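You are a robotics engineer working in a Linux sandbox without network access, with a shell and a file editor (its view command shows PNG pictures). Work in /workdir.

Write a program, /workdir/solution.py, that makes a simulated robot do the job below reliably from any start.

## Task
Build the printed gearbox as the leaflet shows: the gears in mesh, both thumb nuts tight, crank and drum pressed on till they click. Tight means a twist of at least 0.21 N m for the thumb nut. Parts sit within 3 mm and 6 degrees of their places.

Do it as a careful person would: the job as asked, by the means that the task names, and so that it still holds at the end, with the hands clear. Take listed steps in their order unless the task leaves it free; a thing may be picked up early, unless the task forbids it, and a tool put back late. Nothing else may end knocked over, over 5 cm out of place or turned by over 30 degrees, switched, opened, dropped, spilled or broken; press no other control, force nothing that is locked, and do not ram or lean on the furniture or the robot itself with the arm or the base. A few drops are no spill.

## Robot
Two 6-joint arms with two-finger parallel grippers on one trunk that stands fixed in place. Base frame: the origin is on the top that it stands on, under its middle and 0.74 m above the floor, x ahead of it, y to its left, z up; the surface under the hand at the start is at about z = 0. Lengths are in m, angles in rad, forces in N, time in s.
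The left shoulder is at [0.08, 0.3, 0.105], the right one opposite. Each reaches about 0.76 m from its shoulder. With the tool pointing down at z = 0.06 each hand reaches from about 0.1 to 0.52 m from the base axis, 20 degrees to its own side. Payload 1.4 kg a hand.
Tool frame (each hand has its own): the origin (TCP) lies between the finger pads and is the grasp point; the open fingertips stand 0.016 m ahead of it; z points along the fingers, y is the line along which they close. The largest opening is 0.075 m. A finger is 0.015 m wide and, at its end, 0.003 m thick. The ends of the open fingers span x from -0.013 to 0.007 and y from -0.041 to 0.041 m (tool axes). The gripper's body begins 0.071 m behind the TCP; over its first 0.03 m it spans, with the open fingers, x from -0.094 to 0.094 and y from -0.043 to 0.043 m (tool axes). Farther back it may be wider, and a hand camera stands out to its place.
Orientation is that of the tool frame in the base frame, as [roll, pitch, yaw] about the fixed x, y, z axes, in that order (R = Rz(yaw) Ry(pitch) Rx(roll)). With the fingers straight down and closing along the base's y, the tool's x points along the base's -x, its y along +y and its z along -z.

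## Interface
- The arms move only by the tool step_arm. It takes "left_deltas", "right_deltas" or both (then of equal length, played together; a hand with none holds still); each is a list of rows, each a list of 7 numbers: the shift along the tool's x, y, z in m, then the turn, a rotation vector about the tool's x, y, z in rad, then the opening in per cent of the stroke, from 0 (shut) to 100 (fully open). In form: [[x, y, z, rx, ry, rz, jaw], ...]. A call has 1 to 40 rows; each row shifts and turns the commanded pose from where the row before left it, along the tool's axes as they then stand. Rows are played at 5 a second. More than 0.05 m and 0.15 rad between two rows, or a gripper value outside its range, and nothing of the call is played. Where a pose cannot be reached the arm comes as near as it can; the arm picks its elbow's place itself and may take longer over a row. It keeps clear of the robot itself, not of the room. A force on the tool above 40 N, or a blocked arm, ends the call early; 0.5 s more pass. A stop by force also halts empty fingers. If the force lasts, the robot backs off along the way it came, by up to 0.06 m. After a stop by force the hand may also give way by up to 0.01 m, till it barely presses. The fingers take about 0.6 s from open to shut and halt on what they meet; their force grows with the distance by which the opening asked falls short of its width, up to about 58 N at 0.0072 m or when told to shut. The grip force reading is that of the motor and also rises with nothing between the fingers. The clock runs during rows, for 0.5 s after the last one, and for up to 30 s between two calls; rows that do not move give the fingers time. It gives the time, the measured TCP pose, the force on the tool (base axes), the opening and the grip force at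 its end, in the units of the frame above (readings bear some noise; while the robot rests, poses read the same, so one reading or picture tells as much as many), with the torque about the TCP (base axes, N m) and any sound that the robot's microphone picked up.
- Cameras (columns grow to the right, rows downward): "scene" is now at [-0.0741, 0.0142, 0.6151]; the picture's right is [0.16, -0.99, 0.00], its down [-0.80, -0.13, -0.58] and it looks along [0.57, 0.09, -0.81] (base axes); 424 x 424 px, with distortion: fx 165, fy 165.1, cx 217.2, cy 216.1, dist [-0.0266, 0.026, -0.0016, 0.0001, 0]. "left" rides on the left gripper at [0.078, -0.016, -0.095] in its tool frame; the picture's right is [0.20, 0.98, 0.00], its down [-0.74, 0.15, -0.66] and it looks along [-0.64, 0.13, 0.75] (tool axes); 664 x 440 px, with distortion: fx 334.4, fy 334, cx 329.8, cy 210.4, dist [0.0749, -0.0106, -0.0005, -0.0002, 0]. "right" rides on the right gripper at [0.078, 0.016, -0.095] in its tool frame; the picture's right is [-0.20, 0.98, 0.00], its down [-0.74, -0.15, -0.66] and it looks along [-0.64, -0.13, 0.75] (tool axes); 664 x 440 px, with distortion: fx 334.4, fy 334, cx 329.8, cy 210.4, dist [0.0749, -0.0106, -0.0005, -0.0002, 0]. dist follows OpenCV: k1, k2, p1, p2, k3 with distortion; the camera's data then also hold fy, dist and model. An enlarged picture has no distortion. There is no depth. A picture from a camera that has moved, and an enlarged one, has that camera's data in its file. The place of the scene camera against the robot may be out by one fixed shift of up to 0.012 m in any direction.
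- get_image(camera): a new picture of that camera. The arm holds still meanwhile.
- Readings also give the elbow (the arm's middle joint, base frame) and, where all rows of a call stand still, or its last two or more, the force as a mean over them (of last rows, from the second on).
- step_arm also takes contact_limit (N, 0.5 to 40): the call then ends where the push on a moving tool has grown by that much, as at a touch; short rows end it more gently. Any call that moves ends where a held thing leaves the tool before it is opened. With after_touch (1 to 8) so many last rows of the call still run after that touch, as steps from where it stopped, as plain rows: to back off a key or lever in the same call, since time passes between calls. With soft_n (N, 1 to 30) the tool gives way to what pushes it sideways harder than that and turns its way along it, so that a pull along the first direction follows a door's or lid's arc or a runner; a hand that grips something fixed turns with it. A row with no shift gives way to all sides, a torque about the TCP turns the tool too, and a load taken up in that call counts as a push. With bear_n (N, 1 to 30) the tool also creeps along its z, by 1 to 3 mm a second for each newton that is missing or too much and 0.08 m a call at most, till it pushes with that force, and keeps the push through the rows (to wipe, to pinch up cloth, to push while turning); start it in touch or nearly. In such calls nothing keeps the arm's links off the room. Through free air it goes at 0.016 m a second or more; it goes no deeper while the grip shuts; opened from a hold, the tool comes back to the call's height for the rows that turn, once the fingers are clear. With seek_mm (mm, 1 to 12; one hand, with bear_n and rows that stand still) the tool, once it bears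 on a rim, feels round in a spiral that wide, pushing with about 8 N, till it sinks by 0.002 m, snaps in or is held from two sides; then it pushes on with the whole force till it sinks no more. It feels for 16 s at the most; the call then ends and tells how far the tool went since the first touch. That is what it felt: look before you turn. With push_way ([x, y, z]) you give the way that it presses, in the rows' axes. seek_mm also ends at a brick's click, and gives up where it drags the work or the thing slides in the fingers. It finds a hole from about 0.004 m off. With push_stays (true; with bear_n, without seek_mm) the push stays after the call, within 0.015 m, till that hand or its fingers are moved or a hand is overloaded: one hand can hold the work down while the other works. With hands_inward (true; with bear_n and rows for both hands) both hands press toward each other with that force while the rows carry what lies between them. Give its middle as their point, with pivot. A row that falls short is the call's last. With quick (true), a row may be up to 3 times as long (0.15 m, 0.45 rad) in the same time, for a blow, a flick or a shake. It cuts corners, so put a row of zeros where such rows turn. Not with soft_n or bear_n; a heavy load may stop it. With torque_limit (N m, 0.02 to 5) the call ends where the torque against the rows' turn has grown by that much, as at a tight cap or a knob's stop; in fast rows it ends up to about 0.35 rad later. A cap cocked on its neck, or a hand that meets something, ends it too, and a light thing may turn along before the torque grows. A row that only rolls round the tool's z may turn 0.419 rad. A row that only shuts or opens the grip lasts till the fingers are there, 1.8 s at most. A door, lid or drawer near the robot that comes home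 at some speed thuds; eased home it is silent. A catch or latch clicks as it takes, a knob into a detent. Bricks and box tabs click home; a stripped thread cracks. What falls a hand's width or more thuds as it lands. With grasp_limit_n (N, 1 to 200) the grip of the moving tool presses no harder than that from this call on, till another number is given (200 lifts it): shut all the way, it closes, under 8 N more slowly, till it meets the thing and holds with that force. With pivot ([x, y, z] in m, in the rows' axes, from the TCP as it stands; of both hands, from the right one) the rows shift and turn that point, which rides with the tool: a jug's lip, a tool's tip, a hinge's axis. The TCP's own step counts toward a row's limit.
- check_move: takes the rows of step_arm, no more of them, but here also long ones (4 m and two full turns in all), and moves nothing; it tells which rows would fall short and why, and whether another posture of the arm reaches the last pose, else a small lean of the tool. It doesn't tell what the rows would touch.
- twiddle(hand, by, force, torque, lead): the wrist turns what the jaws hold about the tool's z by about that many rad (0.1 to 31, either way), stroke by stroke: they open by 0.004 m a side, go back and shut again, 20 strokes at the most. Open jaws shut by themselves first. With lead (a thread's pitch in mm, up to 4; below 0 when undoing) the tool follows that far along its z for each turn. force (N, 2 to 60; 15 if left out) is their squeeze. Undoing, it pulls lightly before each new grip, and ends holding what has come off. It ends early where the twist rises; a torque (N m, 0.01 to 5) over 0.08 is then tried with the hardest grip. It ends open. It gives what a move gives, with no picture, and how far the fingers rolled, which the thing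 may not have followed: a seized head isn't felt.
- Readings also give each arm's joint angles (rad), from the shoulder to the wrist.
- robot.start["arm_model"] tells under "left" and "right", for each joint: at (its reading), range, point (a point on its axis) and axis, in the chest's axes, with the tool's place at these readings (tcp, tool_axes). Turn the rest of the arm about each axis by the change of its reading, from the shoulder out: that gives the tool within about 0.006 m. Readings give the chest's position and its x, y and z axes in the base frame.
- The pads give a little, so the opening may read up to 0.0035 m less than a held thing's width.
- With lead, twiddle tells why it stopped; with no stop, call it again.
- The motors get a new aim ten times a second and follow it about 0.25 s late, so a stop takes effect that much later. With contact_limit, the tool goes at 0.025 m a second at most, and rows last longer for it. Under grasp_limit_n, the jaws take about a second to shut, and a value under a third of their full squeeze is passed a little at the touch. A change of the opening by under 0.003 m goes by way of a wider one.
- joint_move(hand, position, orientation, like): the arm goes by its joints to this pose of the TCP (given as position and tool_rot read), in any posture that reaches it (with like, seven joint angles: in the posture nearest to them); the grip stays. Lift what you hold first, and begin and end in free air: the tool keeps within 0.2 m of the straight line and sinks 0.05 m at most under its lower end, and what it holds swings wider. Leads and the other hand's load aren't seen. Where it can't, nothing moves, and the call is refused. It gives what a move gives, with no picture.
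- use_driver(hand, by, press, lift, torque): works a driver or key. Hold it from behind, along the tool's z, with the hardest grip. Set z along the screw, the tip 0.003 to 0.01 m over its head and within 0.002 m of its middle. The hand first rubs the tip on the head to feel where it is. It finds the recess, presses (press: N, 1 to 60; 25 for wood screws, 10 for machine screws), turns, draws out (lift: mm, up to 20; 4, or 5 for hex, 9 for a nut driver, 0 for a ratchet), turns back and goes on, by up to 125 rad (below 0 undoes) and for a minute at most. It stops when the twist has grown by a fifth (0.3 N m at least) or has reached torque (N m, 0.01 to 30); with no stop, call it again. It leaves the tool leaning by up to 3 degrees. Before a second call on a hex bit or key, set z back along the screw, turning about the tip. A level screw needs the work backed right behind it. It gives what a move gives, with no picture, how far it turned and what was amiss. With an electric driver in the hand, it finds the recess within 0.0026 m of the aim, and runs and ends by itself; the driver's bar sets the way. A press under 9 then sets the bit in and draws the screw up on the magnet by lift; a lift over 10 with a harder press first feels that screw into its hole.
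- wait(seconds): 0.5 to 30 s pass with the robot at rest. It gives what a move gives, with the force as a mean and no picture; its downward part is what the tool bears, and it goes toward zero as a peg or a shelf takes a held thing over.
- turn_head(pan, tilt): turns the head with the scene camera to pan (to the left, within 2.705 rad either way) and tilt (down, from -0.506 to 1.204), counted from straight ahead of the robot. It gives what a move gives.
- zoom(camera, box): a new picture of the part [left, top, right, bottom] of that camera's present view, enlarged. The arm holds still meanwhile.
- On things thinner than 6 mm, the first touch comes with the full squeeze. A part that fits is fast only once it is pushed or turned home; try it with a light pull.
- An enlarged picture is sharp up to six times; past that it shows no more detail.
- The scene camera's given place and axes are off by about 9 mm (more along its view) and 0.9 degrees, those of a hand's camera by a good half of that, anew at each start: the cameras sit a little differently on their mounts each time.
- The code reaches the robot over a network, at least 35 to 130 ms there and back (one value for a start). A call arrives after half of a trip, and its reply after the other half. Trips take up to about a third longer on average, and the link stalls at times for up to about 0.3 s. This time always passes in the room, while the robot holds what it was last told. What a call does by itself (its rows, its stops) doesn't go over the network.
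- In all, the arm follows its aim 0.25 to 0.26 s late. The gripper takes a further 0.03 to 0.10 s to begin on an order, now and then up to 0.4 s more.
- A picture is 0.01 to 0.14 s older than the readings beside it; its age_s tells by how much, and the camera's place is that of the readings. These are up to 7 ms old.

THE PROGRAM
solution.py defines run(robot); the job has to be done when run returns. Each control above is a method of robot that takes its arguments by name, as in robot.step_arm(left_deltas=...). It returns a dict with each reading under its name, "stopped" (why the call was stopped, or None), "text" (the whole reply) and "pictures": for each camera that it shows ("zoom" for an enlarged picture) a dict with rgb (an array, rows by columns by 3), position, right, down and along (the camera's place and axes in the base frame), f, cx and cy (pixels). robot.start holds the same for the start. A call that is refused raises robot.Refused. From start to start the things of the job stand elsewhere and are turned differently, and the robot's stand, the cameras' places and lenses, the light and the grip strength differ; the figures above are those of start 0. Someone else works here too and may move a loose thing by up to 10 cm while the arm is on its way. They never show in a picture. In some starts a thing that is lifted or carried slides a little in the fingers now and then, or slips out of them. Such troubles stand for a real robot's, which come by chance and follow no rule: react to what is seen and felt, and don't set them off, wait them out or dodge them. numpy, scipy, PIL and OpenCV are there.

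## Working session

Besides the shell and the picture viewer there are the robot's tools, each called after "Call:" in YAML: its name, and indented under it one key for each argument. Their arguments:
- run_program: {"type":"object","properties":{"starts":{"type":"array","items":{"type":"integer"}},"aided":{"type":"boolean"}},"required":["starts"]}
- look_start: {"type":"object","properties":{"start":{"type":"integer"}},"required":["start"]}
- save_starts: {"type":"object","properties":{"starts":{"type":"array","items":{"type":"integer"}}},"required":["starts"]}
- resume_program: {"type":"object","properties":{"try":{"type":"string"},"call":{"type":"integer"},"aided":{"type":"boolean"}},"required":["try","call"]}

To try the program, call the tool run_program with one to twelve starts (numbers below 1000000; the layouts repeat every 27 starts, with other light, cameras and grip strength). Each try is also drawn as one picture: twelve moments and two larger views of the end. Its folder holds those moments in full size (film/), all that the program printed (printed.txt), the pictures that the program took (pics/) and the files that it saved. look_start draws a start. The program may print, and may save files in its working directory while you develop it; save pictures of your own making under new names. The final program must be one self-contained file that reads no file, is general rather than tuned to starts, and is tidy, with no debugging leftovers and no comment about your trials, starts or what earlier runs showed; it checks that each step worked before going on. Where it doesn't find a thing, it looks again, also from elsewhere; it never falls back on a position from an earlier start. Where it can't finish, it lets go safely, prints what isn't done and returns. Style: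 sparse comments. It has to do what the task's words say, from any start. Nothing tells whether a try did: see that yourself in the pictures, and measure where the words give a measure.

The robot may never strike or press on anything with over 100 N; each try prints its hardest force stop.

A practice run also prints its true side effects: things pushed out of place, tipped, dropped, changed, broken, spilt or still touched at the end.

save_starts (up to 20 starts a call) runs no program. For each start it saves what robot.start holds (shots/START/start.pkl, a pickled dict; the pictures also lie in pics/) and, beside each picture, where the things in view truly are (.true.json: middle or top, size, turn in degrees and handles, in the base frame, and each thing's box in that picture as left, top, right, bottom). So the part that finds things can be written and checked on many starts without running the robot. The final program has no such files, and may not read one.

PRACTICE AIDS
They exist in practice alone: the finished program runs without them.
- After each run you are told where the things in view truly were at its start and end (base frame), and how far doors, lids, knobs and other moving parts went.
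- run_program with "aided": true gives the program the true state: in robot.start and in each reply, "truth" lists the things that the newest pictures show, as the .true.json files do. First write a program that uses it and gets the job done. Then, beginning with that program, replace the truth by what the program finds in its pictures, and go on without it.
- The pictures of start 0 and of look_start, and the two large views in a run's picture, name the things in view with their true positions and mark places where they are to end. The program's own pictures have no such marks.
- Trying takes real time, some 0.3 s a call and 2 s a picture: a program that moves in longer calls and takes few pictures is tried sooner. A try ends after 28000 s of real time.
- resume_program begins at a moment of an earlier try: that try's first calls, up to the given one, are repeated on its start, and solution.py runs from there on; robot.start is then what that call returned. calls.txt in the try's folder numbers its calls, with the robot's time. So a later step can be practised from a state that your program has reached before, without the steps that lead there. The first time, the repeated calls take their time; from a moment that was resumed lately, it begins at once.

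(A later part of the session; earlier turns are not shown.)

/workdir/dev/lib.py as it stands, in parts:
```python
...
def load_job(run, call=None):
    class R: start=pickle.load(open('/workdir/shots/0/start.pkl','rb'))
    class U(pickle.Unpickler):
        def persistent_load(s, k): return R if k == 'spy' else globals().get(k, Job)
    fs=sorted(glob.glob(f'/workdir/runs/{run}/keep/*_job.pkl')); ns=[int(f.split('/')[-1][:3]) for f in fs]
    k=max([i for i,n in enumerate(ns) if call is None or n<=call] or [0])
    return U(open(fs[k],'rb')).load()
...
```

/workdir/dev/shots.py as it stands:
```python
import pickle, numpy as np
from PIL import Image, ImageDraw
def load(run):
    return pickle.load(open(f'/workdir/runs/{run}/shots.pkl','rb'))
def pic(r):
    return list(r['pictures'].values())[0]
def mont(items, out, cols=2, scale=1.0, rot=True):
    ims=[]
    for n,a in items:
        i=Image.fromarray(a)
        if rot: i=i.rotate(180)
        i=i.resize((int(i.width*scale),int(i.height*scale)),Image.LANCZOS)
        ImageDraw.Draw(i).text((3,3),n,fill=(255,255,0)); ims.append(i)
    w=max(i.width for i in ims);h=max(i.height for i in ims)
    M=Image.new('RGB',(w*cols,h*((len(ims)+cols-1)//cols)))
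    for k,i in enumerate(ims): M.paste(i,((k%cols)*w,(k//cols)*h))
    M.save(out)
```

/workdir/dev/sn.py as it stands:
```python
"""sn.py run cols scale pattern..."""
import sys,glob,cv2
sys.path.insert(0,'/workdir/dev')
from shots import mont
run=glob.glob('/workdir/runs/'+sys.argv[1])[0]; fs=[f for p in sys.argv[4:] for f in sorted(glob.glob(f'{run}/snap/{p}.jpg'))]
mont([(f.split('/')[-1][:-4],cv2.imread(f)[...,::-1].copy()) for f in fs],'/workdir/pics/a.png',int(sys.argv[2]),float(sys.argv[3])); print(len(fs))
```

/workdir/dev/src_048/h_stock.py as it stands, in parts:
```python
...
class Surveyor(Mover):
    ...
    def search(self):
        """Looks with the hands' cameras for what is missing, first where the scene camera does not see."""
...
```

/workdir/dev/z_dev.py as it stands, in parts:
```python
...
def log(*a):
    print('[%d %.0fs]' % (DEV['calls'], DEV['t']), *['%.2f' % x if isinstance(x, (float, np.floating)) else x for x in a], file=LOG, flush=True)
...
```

```bash
cd /workdir; grep -n "STEP\|SET DOWN\|TROUBLE\|  < " runs/048_start143/log.txt | cut -c1-190 | head -48; python3 dev/sn.py 048_start143 2 .8 '771*' '80[01]_wide*' '808*' '837*'; cat src/c_parts.py | grep -n -A4 crank
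```

```text
31:[32 36s] STEP long spacer D left cost 1.39 tilt 8.00 (16, 8, 0.0) (192.5 -107.9 0.0 yaw 0.4 lean 0.0)  
46:[54 76s] STEP short spacer C left cost 2.70 tilt 8.00 (16, 2, 0.0) (430.1 6.7 0.0 yaw 0.0 lean 0.0)  
52:[63 89s] TROUBLE Trouble('the fingers missed the short spacer') 
53:[63 89s] STEP short spacer C left cost 2.67 tilt 0.00 (16, 2, 0.0) (428.2 10.4 -0.0 yaw 0.4 lean 0.0)  
69:[86 117s] STEP input pinion A left cost 8.06 tilt -32.00 (16, 26, 0.0) (429.7 490.7 0.0 yaw 12.2 lean 0.0)  
75:[96 131s] SET DOWN input pinion (155.0 40.0 0.0 yaw 120.0 lean 0.0) cost 5.23 tool tilt 32.07 will lie (155.0 40.0 0.0 yaw 120.0 lean 0.0)
78:[103 145s] STEP input pinion A left cost 1.20 tilt 0.00 (16, 26, 0.0) (155.0 40.0 0.0 yaw 120.0 lean 0.0)  
95:[130 177s] STEP double gear B left cost 0.98 tilt 0.00 (28.3, 12.5, 0) (162.8 415.9 0.0 yaw -19.5 lean 0.0)  
112:[154 204s] STEP double gear C left cost 1.18 tilt 0.00 (28.3, 12.5, 0) (184.4 299.7 0.0 yaw 3.1 lean 0.0)  
130:[179 235s] STEP short spacer B left cost 2.94 tilt 16.00 (16, 2, 0.0) (324.4 -117.1 0.0 yaw -1.0 lean 0.0)  
144:[206 265s] STEP output gear D left cost 1.00 tilt 0.00 (16, 12.5, 0.0) (205.3 116.7 0.0 yaw -9.3 lean 0.0)  
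158:[228 290s] STEP pillar threaded 1 left cost 1.42 tilt 8.00 (16, 17, 0.0) (176.8 -25.5 0.0 yaw 0.3 lean 0.0)  
177:[259 328s] STEP pillar plain 1 left cost 1.44 tilt 8.00 (16, 17, 0.0) (347.4 14.3 0.0 yaw 0.1 lean 0.0)  
184:[273 345s]    < step_arm {} stopped in row 8 (left hand): the held thing left the tool; the commanded pose is now the measured one 
185:[274 346s] TROUBLE Dropped('the pillar slipped out of the fingers') 
200:[305 390s] STEP pillar plain 1 left cost 1.75 tilt 8.00 (16, 17, 0.0) (353.1 20.6 0.1 yaw 1.0 lean 0.0)  
216:[328 422s] STEP pillar plain 2 right cost 1.65 tilt 16.00 (16, 17, 0.0) (431.0 -192.5 0.0 yaw -0.8 lean 0.0)  
239:[376 481s] STEP pillar threaded 2 right cost 2.22 tilt 16.00 (16, 17, 0.0) (418.7 -72.3 0.0 yaw -0.3 lean 0.0)  
257:[401 513s] STEP cover posts left cost 1.16 tilt 0.00 (56, 1.5, 0) (454.3 162.6 0.0 yaw 99.5 lean 0.0)  
273:[425 544s] STEP thumb nut threaded 1 left cost 0.76 tilt 8.00 (28, 4.5, 0.0) (360.0 -42.4 0.0 yaw -16.0 lean 0.0)  
300:[498 761s]    < step_arm {'torque_limit': 0.24} stopped in row 6 (left hand): the torque grew by the amount asked; the commanded pose is now the measured one 
303:[510 778s]    < step_arm {'torque_limit': 0.29} stopped in row 5 (left hand): the held thing left the tool; the commanded pose is now the measured one 
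304:[513 782s] TROUBLE Stopped('stopped in row 5 (left hand): the held thing left the tool; the commanded pose is now the measured one') 
308:[523 797s]    < step_arm {'torque_limit': 0.24} stopped in row 4 (left hand): the torque grew by the amount asked; the commanded pose is now the measured one 
310:[526 801s]    < step_arm {} None left hand out of reach, approached as far as the arm can: row 1 (row 1: the arm can't take that pose from this posture; short by 0.0 m and 0.052 rad)
313:[530 803s] STEP thumb nut threaded 2 right cost 1.02 tilt 16.00 (28, 4.5, 0.0) (387.1 -118.6 0.0 yaw -3.2 lean 0.0)  
321:[542 820s]    < step_arm {} stopped in row 9 (right hand): the held thing left the tool; the commanded pose is now the measured one 
322:[543 821s] TROUBLE Dropped('the thumb nut slipped out of the fingers') 
332:[566 842s] STEP thumb nut threaded 2 right cost 1.21 tilt 16.00 (28, 4.5, 0.0) (386.7 -115.0 -0.3 yaw -175.1 lean 0.0)  
360:[640 1077s]    < step_arm {'torque_limit': 0.24} stopped in row 7 (left hand): the torque grew by the amount asked; the commanded pose is now the measured one 
364:[649 1085s] STEP crank A left cost 3.87 tilt -10.00 (22, 2, 0) (308.8 343.8 2.2 yaw 17.7 lean 0.0)  
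373:[666 1104s]    < step_arm {} stopped in row 11 (left hand): the held thing left the tool; the commanded pose is now the measured one heard: thud
374:[667 1106s] TROUBLE Dropped('the crank slipped out of the fingers') 
383:[691 1128s] STEP crank A left cost 10.08 tilt -20.00 (14, 24, 27.7) (164.9 328.2 12.7 yaw -49.1 lean 91.0) ASTRAY 
389:[700 1146s] SET DOWN crank (161.6 53.1 5.2 yaw -145.0 lean 28.0) cost 8.41 tool tilt 42.91 will lie (164.7 47.1 0.0 yaw -144.0 lean 0.0)
391:[702 1154s]    < step_arm {} stopped in row 13 (left hand): the held thing left the tool; the commanded pose is now the measured one heard: thud
392:[703 1155s] TROUBLE Dropped('the crank slipped out of the fingers') 
412:[742 1217s]    < step_arm {} None right hand out of reach, approached as far as the arm can: row 31 (row 31: the arm would meet the robot's body; short by 0.008 m and 0.035 rad)
415:[746 1224s] TROUBLE Trouble('no crank is in reach') 
424:[768 1238s] STEP crank A left cost 6.73 tilt 32.00 (14, 19, 27.7) (516.9 409.6 0.5 yaw -133.0 lean 0.0)  
430:[779 1258s] SET DOWN crank (161.0 -5.4 0.0 yaw 120.0 lean 0.0) cost 3.74 tool tilt 31.81 will lie (161.0 -5.4 0.0 yaw 120.0 lean 0.0)
432:[781 1261s]    < step_arm {} stopped in row 1 (left hand): the held thing left the tool; the commanded pose is now the measured one 
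433:[782 1262s] TROUBLE Dropped('the crank slipped out of the fingers') 
446:[812 1298s] TROUBLE Trouble('the crank had to be pushed into the open') 
455:[834 1317s] STEP crank A left cost 37.93 tilt 16.00 (14, 24, 27.7) (507.0 486.7 10.2 yaw -161.9 lean 90.0) ASTRAY 
460:[840 1335s] TROUBLE NoWay('the crank cannot be taken this way') 
461:[840 1335s] TROUBLE Trouble('no crank is in reach') 
470:[863 1358s] STEP crank A left cost 34.15 tilt 16.00 (14, 24, 27.7) (510.5 485.6 11.1 yaw -162.6 lean 87.5) ASTRAY 
4
56:    'crank': solid('orange', [rod(11, 0, 11.7, .6, .6), rod(7.4, 0, 7.7, .5, .5, 27.7), box((8, 27.7), (-6.8, 6.8), (.3, 7.4)),
57-                              np.vstack([circle(r, z, 27.7) for r, z in ((5.8, 7), (7, 27.1), (5, 30))])],
58-                   [circle(5.1, 11.7), circle(5.1, 0)]),
59-    'input pinion': solid('orange', [rod(9.45, 0, 10, .3, .3), rod(8, 9, 44.5, 0, .5), rod(4.8, 40, 56, 0, 1.3)] + pinion(0),
60-                          [circle(4.3, 0)]),
```

View /workdir/runs/048_start143/film.png

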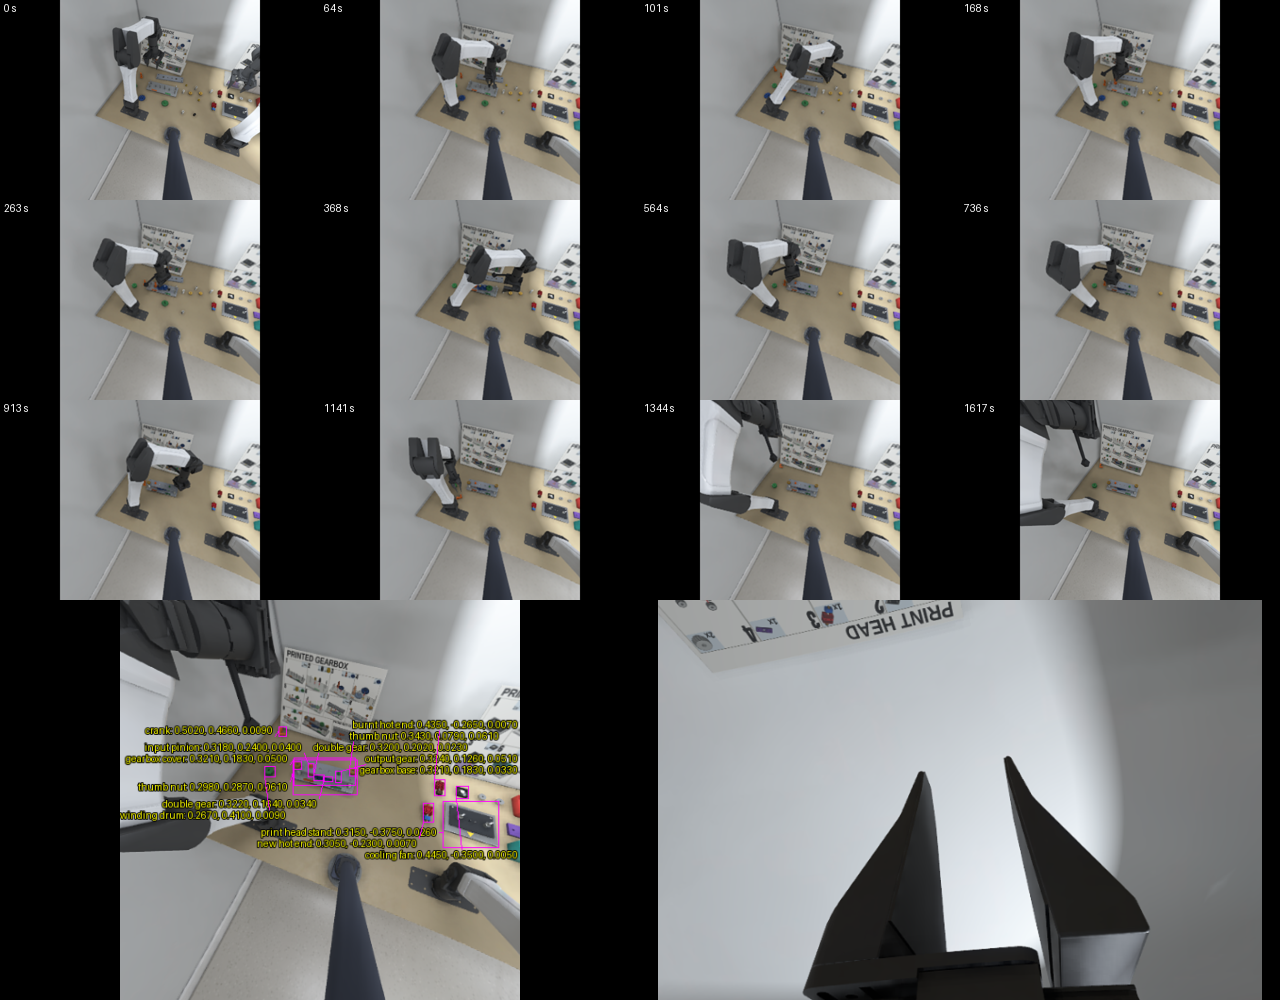

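```bash
cd /workdir; cat > dev/st_hold.py <<'EOF'
import glob,re,collections
R=collections.defaultdict(list)
for f in sorted(glob.glob('/workdir/runs/0[345]*/log.txt')):
    run=f.split('/')[-2]
    if int(run[:3])<36: continue
    cur=None
    for l in open(f):
        m=re.search(r'STEP (.*?) (A|B|C|D|posts|threaded \d|plain \d) (left|right) cost (\S+) tilt (\S+) (\(.*?\)) ',l)
        if m:
            kind=re.search('CLEARING (.*)',l); kind=kind[1] if kind else m[1]
            key=(kind,m[6],'ASTRAY' in l); cur=None; tilt=m[5]
        m=re.search(r'\[(\d+) (\d+)s\]   gap (\S+) of',l)
        if m: cur=[run,int(m[1]),float(m[3]),tilt,'ok',int(m[2])]; R[key].append(cur)
        if cur and 'DROPPED' in l: cur[4]='forced'; cur=None
        if cur and 'missed the' in l: cur[4]='miss'; cur=None
        if cur and 'slipped out' in l: cur[4]='slip'; cur[5]=int(re.search(r' (\d+)s\]',l)[1])-cur[5]; cur=None
for k,v in sorted(R.items()):
    print(k,len(v),dict(collections.Counter(x[4] for x in v)))
    if k[0]=='crank' and '14,' in k[1]:
        for x in v: print('     ',x)
    if k[0]=='short spacer' and not k[2]:
        for x in v:
            if x[4]=='miss': print('     ',x)
EOF
python3 dev/st_hold.py
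```

```text
('cover', '(56, 1.5, 0)', False) 93 {'forced': 11, 'miss': 5, 'ok': 75, 'slip': 2}
('cover', '(56, 1.5, 0)', True) 10 {'ok': 9, 'slip': 1}
('crank', '(14, 19, 27.7)', False) 14 {'ok': 11, 'slip': 2, 'forced': 1}
      ['037_start59', 835, 12.5, '-32.00', 'ok', 1464]
      ['038_start86', 751, 12.5, '-32.00', 'ok', 1378]
      ['038_start97', 750, 12.6, '-32.00', 'ok', 1168]
      ['040_start46', 570, 12.3, '48.00', 'ok', 989]
      ['040_start48', 592, 12.5, '-32.00', 'ok', 1049]
      ['041_start100', 527, 12.4, '48.00', 'ok', 1020]
      ['041_start102', 622, 12.8, '-32.00', 'ok', 1108]
      ['044_start113', 764, 12.3, '-32.00', 'slip', 8]
      ['045_start124', 846, 12.6, '-32.00', 'ok', 1762]
      ['045_start127', 739, 12.2, '48.00', 'ok', 1454]
      ['045_start129', 693, 12.3, '-32.00', 'forced', 1256]
      ['045_start129', 730, 12.7, '-32.00', 'ok', 1310]
      ['048_start140', 581, 12.7, '-32.00', 'ok', 1015]
      ['048_start143', 778, 11.6, '32.00', 'slip', 6]
('crank', '(14, 24, 27.7)', True) 6 {'ok': 5, 'slip': 1}
      ['036_start0', 160, 12.5, '24.00', 'ok', 286]
      ['036_start1', 405, 12.3, '-38.00', 'ok', 743]
      ['036_start9', 1825, 12.2, '16.00', 'ok', 3650]
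      ['044_start113', 806, 12.2, '-20.00', 'ok', 1426]
      ['044_start113', 846, 12.6, '37.00', 'ok', 1511]
      ['048_start143', 699, 11.0, '-20.00', 'slip', 10]
('crank', '(22, 2, 0)', False) 82 {'forced': 3, 'ok': 75, 'slip': 4}
('double gear', '(28.3, 12.5, 0)', False) 174 {'forced': 10, 'ok': 160, 'miss': 1, 'slip': 3}
('double gear', '(28.3, 12.5, 0)', True) 1 {'ok': 1}
('double gear', '(28.3, 21, 0.0)', True) 3 {'ok': 3}
('double gear', '(54, 2, 0.0)', True) 3 {'ok': 3}
('double gear', '(54, 9, 0.0)', True) 6 {'ok': 6}
('input pinion', '(16, 22, 0.0)', True) 1 {'ok': 1}
('input pinion', '(16, 26, 0.0)', False) 94 {'forced': 7, 'ok': 87}
('input pinion', '(16, 37, 0.0)', True) 3 {'ok': 3}
('long spacer', '(16, 14, 0.0)', True) 8 {'ok': 8}
('long spacer', '(16, 8, 0.0)', False) 98 {'forced': 7, 'ok': 90, 'slip': 1}
('output gear', '(16, 12.5, 0.0)', False) 100 {'forced': 8, 'ok': 90, 'slip': 2}
('output gear', '(16, 21, 0.0)', True) 4 {'ok': 3, 'miss': 1}
('output gear', '(54, 9, 0.0)', True) 5 {'ok': 5}
('pillar', '(16, 17, 0.0)', False) 330 {'forced': 21, 'ok': 307, 'slip': 2}
('pillar', '(16, 17, 0.0)', True) 2 {'ok': 2}
('pillar', '(16, 25, 0.0)', True) 23 {'ok': 21, 'forced': 1, 'miss': 1}
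('short spacer', '(16, 2, 0.0)', False) 169 {'forced': 8, 'ok': 154, 'slip': 1, 'miss': 6}
      ['048_start141', 68, 22.0, '-10.00', 'miss', 96]
      ['048_start141', 92, 21.6, '-10.00', 'miss', 129]
      ['048_start141', 116, 24.6, '-10.00', 'miss', 163]
      ['048_start141', 253, 20.6, '16.00', 'miss', 332]
      ['048_start141', 267, 28.9, '16.00', 'miss', 352]
      ['048_start143', 61, 0.1, '8.00', 'miss', 86]
('short spacer', '(16, 9.5, 0.0)', True) 2 {'ok': 2}
('thumb nut', '(28, 11, 0.0)', True) 21 {'ok': 18, 'slip': 1, 'miss': 2}
('thumb nut', '(28, 4.5, 0.0)', False) 175 {'forced': 14, 'ok': 152, 'slip': 9}
('winding drum', '(40, 1.5, 0.0)', False) 114 {'forced': 8, 'ok': 103, 'slip': 3}
('winding drum', '(40, 10, 0.0)', False) 7 {'ok': 7}
('winding drum', '(40, 11, 0.0)', True) 43 {'ok': 40, 'slip': 3}
```

View /workdir/pics/a.png

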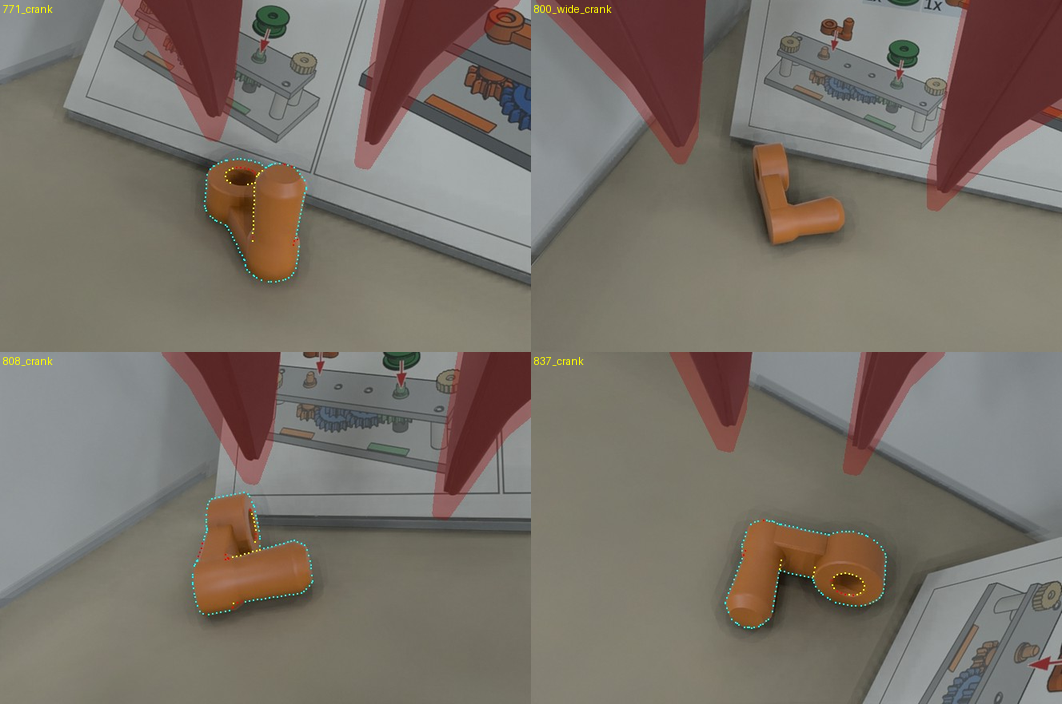

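```bash
cd /workdir; grep "  gap\|  held" runs/048_start143/log.txt | cut -c1-150 | head -30; echo; sed -n '1,/^\[150 /p' runs/048_start141/log.txt | grep -v "travel\|stock" | cut -c1-200
```

```text
[40 58s]   gap 14.70 of 16
[44 64s]   held long spacer share 0.78 n 74 support 0.37 moved [-1.2  0.4  3.4 -2.2  1.  -0.1] lean 0.81 no truth
[61 86s]   gap 0.10 of 16
[70 99s]   gap 13.90 of 16
[74 104s]   held short spacer share 0.98 n 66 support 0.41 moved [ 0.5  2.3 -1.5  1.9  1.5  0.7] lean 2.82 no truth
[95 129s]   gap 14.70 of 16
[99 139s]   held input pinion share 0.94 n 80 support 0.67 moved [ 0.4  0.1 -0.3 -1.5 -0.5  0.1] lean 0.33 no truth
[110 154s]   gap 15.00 of 16
[114 159s]   held input pinion share 0.86 n 131 support 0.66 moved [ 0.9  0.6 -0.7  1.4  1.6  0.1] lean 1.22 no truth
[138 186s]   gap 27.30 of 28.30
[142 192s]   held double gear share 0.96 n 390 support 0.67 moved [ 0.1  0.2  0.4 -0.2 -1.3  0.5] lean 0.51 no truth
[164 217s]   gap 27.10 of 28.30
[168 224s]   held double gear share 0.93 n 385 support 0.68 moved [ 0.2  0.   0.3  0.5 -0.8  0.1] lean 0.34 no truth
[190 248s]   gap 13.80 of 16
[194 253s]   held short spacer share 1.00 n 86 support 0.48 moved [-0.6 -0.3  0.1 -0.9 -0.6  0.3] lean 0.63 no truth
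[213 273s]   gap 14.20 of 16
[217 280s]   held output gear share 0.97 n 259 support 0.69 moved [-0.2  0.  -0.1 -1.4  0.2 -0.2] lean 0.32 no truth
[236 301s]   gap 14.90 of 16
[240 306s]   held pillar share 0.69 n 77 support 0.45 moved [-0.6  0.9  2.8 -1.8  0.7 -0.4] lean 1.14 no truth
[270 341s]   gap 14.30 of 16
[313 404s]   gap 14.90 of 16
[317 409s]   held pillar share 0.69 n 77 support 0.41 moved [-0.3  0.4  2.6 -1.6  0.1 -0.4] lean 0.90 no truth
[340 439s]   gap 14.40 of 16
[344 444s]   held pillar share 0.76 n 62 support 0.44 moved [-0.6 -0.   0.2  0.1 -0.1 -0.4] lean 0.53 no truth
[383 489s]   gap 14.40 of 16
[387 494s]   held pillar share 0.70 n 57 support 0.45 moved [-0.1 -0.2  0.6 -0.2  0.1 -0.3] lean 0.38 no truth
[411 529s]   gap 55.10 of 56
[415 533s]   held cover share 0.91 n 139 support 0.41 moved [-0.5 -0.   0.  -0.5  0.9  0.6] lean 0.46 no truth
[433 552s]   gap 26.60 of 28
[437 558s]   held thumb nut share 0.86 n 175 support 0.32 moved [-1.  -1.1 -0.2 -1.  -0.4 -0.4] lean 1.54 no truth

[12 7s] base from afar (407.2 66.0 0.0 yaw 44.7 lean 0.0) no truth
[15 14s]   base right sigma [ 4.1  6.8  5.8 40.2 44.8 42.7] share 0.86 support 0.42 n 171 miss [  1.9  -0.4  -2.5 -15.6  -1.5  -7.2]
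[18 18s]   base right sigma [1.1 1.1 0.7 5.6 5.9 3.9] share 0.52 support 0.49 n 229 miss [ 0.5 -0.2  0.  -1.3  4.1 -0. ]
[21 23s]   base right sigma [1.2 1.2 0.6 5.6 5.6 3.7] share 0.79 support 0.49 n 246 miss [-0.4 -0.3  0.2  3.4  1.3 -0.8]
[26 32s]   base left sigma [ 6.7  4.3  5.7 38.  39.6 37.6] share 0.74 support 0.71 n 313 miss [ -2.    2.8  -0.4 -11.8  -4.    8.6]
[29 36s]   base left sigma [1.2 1.2 0.7 4.  4.2 4.8] share 0.63 support 0.55 n 243 miss [-0.1 -0.1 -0.1 -3.1 -0.8  0.2]
[32 42s]   base left sigma [1.  0.9 0.6 3.  3.3 3.6] share 0.63 support 0.61 n 298 miss [ 0.3  0.1 -0.   2.1  1.7 -1.1]
[32 42s] STEP long spacer D left cost 2.05 tilt 16.00 (16, 8, 0.0) (160.8 -185.9 0.0 yaw 1.5 lean 0.0)  
[35 55s]   sight long spacer score 0.86 share 0.74 moved [-0.5 -3.2  3.5] (160.4 -189.2 3.5 yaw -0.9 lean 1.0) no truth
[37 57s]   sight long spacer score 0.86 share 0.85 moved [-3.7  2.5  1.3] (157.2 -185.6 1.5 yaw -6.2 lean 0.7) no truth
[39 58s]   sight long spacer score 0.88 share 0.93 moved [-0.1  0.5  2.2] (158.3 -185.0 3.0 yaw 6.0 lean 0.7) no truth
[40 60s]   grasp miss [-0.  -0.5  0.7]
[41 61s]   gap 14.40 of 16
[45 67s]   held long spacer share 0.96 n 74 support 0.52 moved [-1.  -0.6 -0.1 -0.6  0.9 -0.5] lean 0.74 no truth
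[46 67s]   base left sigma [0.7 0.6 0.5 2.7 2.4 1.8] share 0.69 support 0.65 n 413 miss [ 0.   0.1 -0.1 -0.3  1.  -2.4]
[48 70s]   over [-0.3  0.6 30.4] aim [0. 0. 0.] 0.00
[49 71s]   lower 23.50 height 25.64 [ 0.2  0.2 25.1] F [-0.1  0.4  1.4]
[50 73s]   lower 11.50 height 14.13 [-0.7 -0.1 13.4] F [ 0.4 -0.3 -0.1]
[51 75s]   lower -2.50 height 0.22 [-0.4  1.  -0.5] F [ 0.4 -0.8  5.5]
[54 78s]   base left sigma [0.6 0.5 0.5 2.2 2.  1.7] share 0.70 support 0.64 n 427 miss [ 0.1  0.2 -0.1 -0.8  0.5 -1.6]
[55 78s]   seated long spacer share 0.85 n 91 off [-0.1 -0.1  1.8  0.3 -0.3 -0.1] yawsd 2.43 no truth
[55 78s] STEP short spacer C right cost 3.15 tilt -10.00 (16, 2, 0.0) (199.5 -245.7 0.0 yaw 0.1 lean 0.0)  
[60 87s]   sight short spacer score 0.92 share 0.97 moved [ 2.1 -2.5  0.1] (201.6 -248.2 0.1 yaw -1.0 lean 1.6) no truth
[62 89s]   sight short spacer score 0.93 share 0.95 moved [ 0.2 -0.3 -0.3] (201.2 -248.4 -0.5 yaw -0.3 lean 1.1) no truth
[67 95s]   grasp miss [ 3.  -0.7 -2.2]
[68 96s]    < step_arm {} stopped in row 1 (right hand): the force on the tool passed its limit at 40 N (the readings are from after the stop); the commanded pose is now the measured one 
[68 96s]   gap 22.00 of 16
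[70 100s] TROUBLE Trouble('the fingers missed the short spacer') 
[70 100s] STEP short spacer C right cost 3.17 tilt -10.00 (16, 2, 0.0) (201.3 -248.4 -0.3 yaw -0.4 lean 0.0)  
[74 104s]   sight short spacer score 0.92 share 0.98 moved [ 0.2 -4.1  0.3] (201.5 -252.5 0.0 yaw 2.8 lean 0.9) no truth
[76 106s]   sight short spacer score 0.91 share 1.00 moved [ 0.1 -0.2 -0.4] (201.5 -252.5 -0.5 yaw 0.7 lean 0.7) no truth
[80 111s]    < step_arm {} stopped in row 3 (right hand): the force on the tool passed its limit at 41 N (the readings are from after the stop); the commanded pose is now the measured one 
[80 111s] TROUBLE Stopped('stopped in row 3 (right hand): the force on the tool passed its limit at 41 N (the readings are from after the stop); the commanded pose is now the measured one') 
[80 111s] STEP short spacer C right cost 3.36 tilt -10.00 (16, 2, 0.0) (430.0 -140.1 0.0 yaw -0.4 lean 0.0)  
[84 120s]   sight short spacer score 0.95 share 0.94 moved [ 2.5 -0.2 -1.5] (432.5 -140.3 -1.5 yaw -1.8 lean 1.1) no truth
[86 121s]   sight short spacer score 0.93 share 0.98 moved [-0.9  0.1  0.2] (431.2 -140.4 -1.0 yaw 0.3 lean 0.5) no truth
[91 128s]   grasp miss [ 0.1  0.5 -1.7]
[92 129s]    < step_arm {} stopped in row 1 (right hand): the force on the tool passed its limit at 40 N (the readings are from after the stop); the commanded pose is now the measured one 
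[92 129s]   gap 21.60 of 16
[94 131s] TROUBLE Trouble('the fingers missed the short spacer') 
[94 131s] STEP short spacer C right cost 3.46 tilt -10.00 (16, 2, 0.0) (201.6 -252.5 -0.4 yaw 0.7 lean 0.0)  
[98 141s]   sight short spacer score 0.93 share 0.97 moved [-2.  -1.6 -0.1] (199.6 -254.1 -0.5 yaw -5.9 lean 0.6) no truth
[101 142s]   sight short spacer score 0.94 share 1.00 moved [2.  0.1 0.3] (201.6 -254.0 -0.1 yaw -7.0 lean 0.2) no truth
[103 144s]   sight short spacer score 0.93 share 1.00 moved [-0.1  1.4 -0.2] (201.4 -252.7 -0.3 yaw -7.0 lean 0.7) no truth
[107 149s]    < step_arm {} stopped in row 3 (right hand): the force on the tool passed its limit at 47 N (the readings are from after the stop); the commanded pose is now the measured one 
[107 149s] TROUBLE Stopped('stopped in row 3 (right hand): the force on the tool passed its limit at 47 N (the readings are from after the stop); the commanded pose is now the measured one') 
[107 149s] STEP short spacer C right cost 3.49 tilt -10.00 (16, 2, 0.0) (201.4 -252.8 -0.3 yaw -7.0 lean 0.0)  
[111 158s]   sight short spacer score 0.93 share 0.99 moved [-0.   2.3  1.2] (201.4 -250.5 0.9 yaw -7.1 lean 0.8) no truth
[113 160s]   sight short spacer score 0.94 share 0.99 moved [-0.3 -0.2  0.6] (200.8 -250.7 1.3 yaw -7.9 lean 0.5) no truth
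[115 162s]   grasp miss [ 0.5  0.2 -2. ]
[116 163s]    < step_arm {} stopped in row 1 (right hand): the force on the tool passed its limit at 40 N (the readings are from after the stop); the commanded pose is now the measured one 
[116 163s]   gap 24.60 of 16
[118 167s] TROUBLE Trouble('the fingers missed the short spacer') 
[118 167s] STEP short spacer C right cost 3.54 tilt -10.00 (16, 2, 0.0) (431.4 -140.7 -0.8 yaw 0.3 lean 0.0)  
[122 171s]   sight short spacer score 0.92 share 1.00 moved [-6.2 -4.7  0. ] (425.2 -145.4 -0.7 yaw 1.1 lean 0.5) no truth
[125 173s]   sight short spacer score 0.95 share 1.00 moved [ 0.8  1.2 -0.1] (426.4 -143.8 -0.6 yaw -1.6 lean 0.3) no truth
[127 175s]   sight short spacer score 0.93 share 0.98 moved [1.1 1.3 0.2] (427.4 -142.7 -0.3 yaw -2.8 lean 0.6) no truth
[132 181s]   grasp miss [ 0.9  1.1 -2.5]
[133 182s]   gap 13.70 of 16
[137 188s]   held short spacer share 0.89 n 59 support 0.47 moved [-0.4  1.6  1.9 -1.4 -0.6 -2.3] lean 1.76 no truth
[138 188s]   base right sigma [0.6 0.7 0.6 3.  3.3 2.3] share 0.73 support 0.59 n 387 miss [ 0.3 -0.7  0.3  0.8 -0.   2.1]
[141 192s]   over [ 0.3  0.1 43.6] aim [0. 0. 0.] 0.00
[142 193s]   lower 35.50 height 42.00 [-0.  -0.4 40.3] F [1.6 3.5 5.5]
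[146 198s]   over [-0.1 -0.8 46.1] aim [-0.5 -0.5  0. ] 0.00
[147 199s]   lower 35.50 height 35.29 [-0.7 -1.1 35.3] F [4.3 5.  1.5]
[148 201s]   lower 23.50 height 23.62 [-0.5 -1.  23.6] F [3.  3.5 0.3]
[149 202s]   lower 11.50 height 15.59 [-0.4 -0.7 14.5] F [1.7 1.6 0.5]
[150 205s]   twisted 11.50 height 12.03 [-0.2 -0.4 11.9] F [-1.8 -1.7 -1.7]
```

```bash
cd /workdir/dev; cat > t54.py <<'EOF'
from lib import *
for d in sorted(glob.glob('/workdir/runs/04[1458]*')):
    run=os.path.basename(d)
    try: job=load_job(run,0)
    except Exception as e: print(run,e); continue
    c=job.calibration; sd=np.sqrt(np.diag(c.cover))
    print(run,'L',c.x[3:6],sd[3:6],'R',c.x[18:21],sd[18:21], '<<<' if max(sd[4],sd[19])>1.2 else '')
EOF
python3 t54.py; cd ..; python3 dev/sn.py 048_start141 2 .9 '015*' '062*' '137*' '138*'
```

```text
041_start100 L [-2.43  5.68 -2.63] [0.85 0.97 0.97] R [ 3.7   2.94 -2.7 ] [0.85 1.02 0.92] 
041_start101 L [ 2.    6.7  -7.89] [0.84 0.98 0.97] R [-1.15  0.47 -4.46] [0.84 1.   0.9 ] 
041_start102 L [3.97 4.59 1.43] [0.81 0.94 0.94] R [-2.54 -0.15 -1.73] [0.81 0.99 0.93] 
041_start103 L [-0.01 -6.47 -9.02] [1.35 2.4  2.94] R [-0.27 -0.08 -2.76] [0.78 0.96 0.91] <<<
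041_start104 L [ 1.1   0.71 -3.16] [0.81 0.97 0.95] R [-3.1   2.18  4.75] [0.81 0.98 0.92] 
041_start105 L [-0.38  3.83 -9.17] [0.81 0.97 0.96] R [-1.31  4.2  -7.74] [0.8  0.97 0.93] 
041_start106 L [2.21 1.46 4.43] [0.83 0.97 0.96] R [0.42 0.02 0.39] [0.81 0.97 0.9 ] 
041_start107 L [ 1.46 -1.23 -7.24] [0.82 0.96 0.96] R [-1.63  0.92 -8.36] [0.78 0.97 0.93] 
041_start108 L [0.19 3.06 1.01] [0.83 0.97 0.97] R [ -4.79  -6.42 -14.68] [1.45 2.76 2.11] <<<
041_start109 L [  2.53  -0.55 -12.23] [0.8  0.97 0.96] R [-1.62 -3.54 -4.46] [0.81 0.96 0.9 ] 
041_start110 L [-5.04 -0.48 -6.99] [0.82 0.96 0.98] R [  0.81   1.31 -11.21] [0.82 0.99 0.93] 
041_start111 L [ 0.08  0.34 -5.54] [0.83 0.96 0.97] R [  3.43   0.22 -11.59] [0.81 0.99 0.9 ] 
044_start112 L [ 0.87  2.15 -8.9 ] [0.84 0.97 0.98] R [-2.69 -1.45 -7.58] [0.8  0.99 0.95] 
044_start113 L [0.36 2.27 4.61] [0.78 0.94 0.95] R [ 2.11  2.15 -8.26] [0.81 0.97 0.95] 
044_start114 L [-0.82 -1.59 -4.08] [0.82 0.96 0.96] R [6.21 1.62 1.26] [1.46 2.73 2.14] <<<
044_start115 L [-1.42 -0.46 -7.8 ] [0.82 0.96 0.97] R [-3.29  2.5  -9.1 ] [0.83 0.99 0.94] 
044_start116 L [-7.6  -1.32  2.29] [0.84 0.98 0.98] R [-0.43 -0.87  0.41] [0.82 1.   0.9 ] 
044_start117 L [ 0.79 -3.54 -6.37] [0.82 0.97 0.97] R [-3.11 -0.26  6.31] [0.8  0.98 0.93] 
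044_start118 L [ 0.59 -0.09  4.74] [0.8  0.95 0.94] R [ 3.74 -2.09 -7.59] [0.78 0.96 0.92] 
044_start119 L [-1.01  7.16 -6.76] [0.82 0.97 0.96] R [6.36 0.24 5.21] [0.83 0.98 0.92] 
044_start120 L [ 3.33 -1.31 -7.58] [0.79 0.97 0.95] R [-3.14 -0.34 -3.36] [1.53 2.43 2.93] <<<
044_start121 L [-3.59  5.07  0.81] [0.83 0.97 0.96] R [ 2.92  4.3  -2.05] [0.83 0.98 0.91] 
044_start122 L [ 1.38  2.07 -0.38] [0.81 0.99 0.93] R [ -2.51   2.02 -11.17] [0.81 0.97 0.99] 
044_start123 L [ 1.75  1.85 -7.62] [0.81 0.99 0.98] R [ 1.15  2.46 -5.59] [0.85 0.98 0.92] 
045_start124 L [ 5.37 -3.76 -7.65] [0.82 0.96 0.98] R [ 2.08  1.71 -8.9 ] [0.84 1.   0.92] 
045_start125 L [-1.81 -0.02 -4.45] [0.8  0.95 0.96] R [ 3.51 -0.25  2.35] [0.81 0.97 0.91] 
045_start126 L [ 2.28  1.53 -4.34] [0.8  0.99 0.93] R [-2.37  2.14 -5.69] [0.83 0.97 0.96] 
045_start127 L [ 2.01  2.6  -6.21] [0.83 0.97 0.97] R [-3.46  0.24 -9.87] [0.84 0.98 0.97] 
045_start128 L [-2.33 -0.36 -7.14] [0.83 0.97 0.98] R [ 2.27 -1.99  1.71] [0.84 0.99 0.9 ] 
045_start129 L [ 2.12 -2.51 -5.39] [0.82 0.96 0.97] R [ 1.62 -2.7  -1.07] [0.8  0.98 0.92] 
045_start130 L [ 0.85 -0.73 -2.77] [0.8  0.95 0.96] R [ 1.43 -3.01 -2.67] [0.77 0.96 0.91] 
045_start131 L [-2.56 -3.51  2.37] [0.8  0.96 0.95] R [ -3.86  -5.84 -11.48] [1.4  2.55 2.52] <<<
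045_start132 L [ -1.1   -2.27 -10.91] [1.36 2.41 2.73] R [ 3.27  5.22 -9.27] [0.82 0.99 0.94] <<<
045_start133 L [ 4.76  6.58 -5.35] [0.84 0.98 0.97] R [-2.12  2.98 -0.97] [0.79 0.96 0.93] 
045_start134 L [-2.88  2.06 -1.98] [0.82 0.96 0.96] R [ 2.2   0.82 -6.8 ] [0.8  0.97 0.94] 
045_start135 L [0.84 0.31 2.67] [0.84 0.98 0.96] R [-5.44  4.62 -3.97] [0.83 0.97 0.96] 
048_start125 L [-1.92  0.   -4.42] [0.8  0.95 0.96] R [ 3.4  -0.31  2.47] [0.81 0.97 0.92] 
048_start136 L [ 1.69  4.31 -3.44] [0.84 0.98 0.98] R [-2.21 -3.58 -5.47] [1.66 2.79 2.06] <<<
048_start137 L [ 1.7   2.85 -7.32] [0.82 0.97 0.96] R [-3.34  1.53 -0.42] [0.83 0.98 0.93] 
048_start138 L [-1.79 -0.99 -5.74] [0.82 0.96 0.97] R [ 5.97  3.9  -3.17] [0.84 1.   0.92] 
048_start139 L [-5.56  0.81 -2.2 ] [0.81 0.95 0.96] R [-0.29  1.37  2.17] [0.82 0.97 0.89] 
048_start140 L [ 2.41 -0.78 -2.94] [0.81 0.96 0.96] R [-2.97 -0.59  1.8 ] [0.83 0.98 0.9 ] 
048_start141 L [ 0.7   0.99 -7.36] [0.79 0.94 0.95] R [5.57 3.88 0.11] [1.32 2.66 2.09] <<<
048_start142 L [-4.63  3.81 -2.16] [1.44 2.44 2.78] R [-0.74 -1.61  4.69] [0.83 0.97 0.92] <<<
048_start143 L [1.5  3.96 6.94] [0.84 0.95 0.99] R [-4.12 -2.94 -9.32] [0.82 1.   0.91] 
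048_start144 L [  0.99  -1.08 -11.04] [0.85 0.98 0.98] R [ 2.15 -3.36 -9.37] [1.29 2.54 2.59] <<<
048_start145 L [-0.36  2.77  4.67] [0.8  0.97 0.95] R [ 2.16  0.43 -5.27] [0.78 0.97 0.92] 
048_start146 L [ 0.58  0.83 -4.39] [0.81 0.96 0.96] R [  1.98  -3.55 -12.09] [0.8  0.98 0.91] 
4
```

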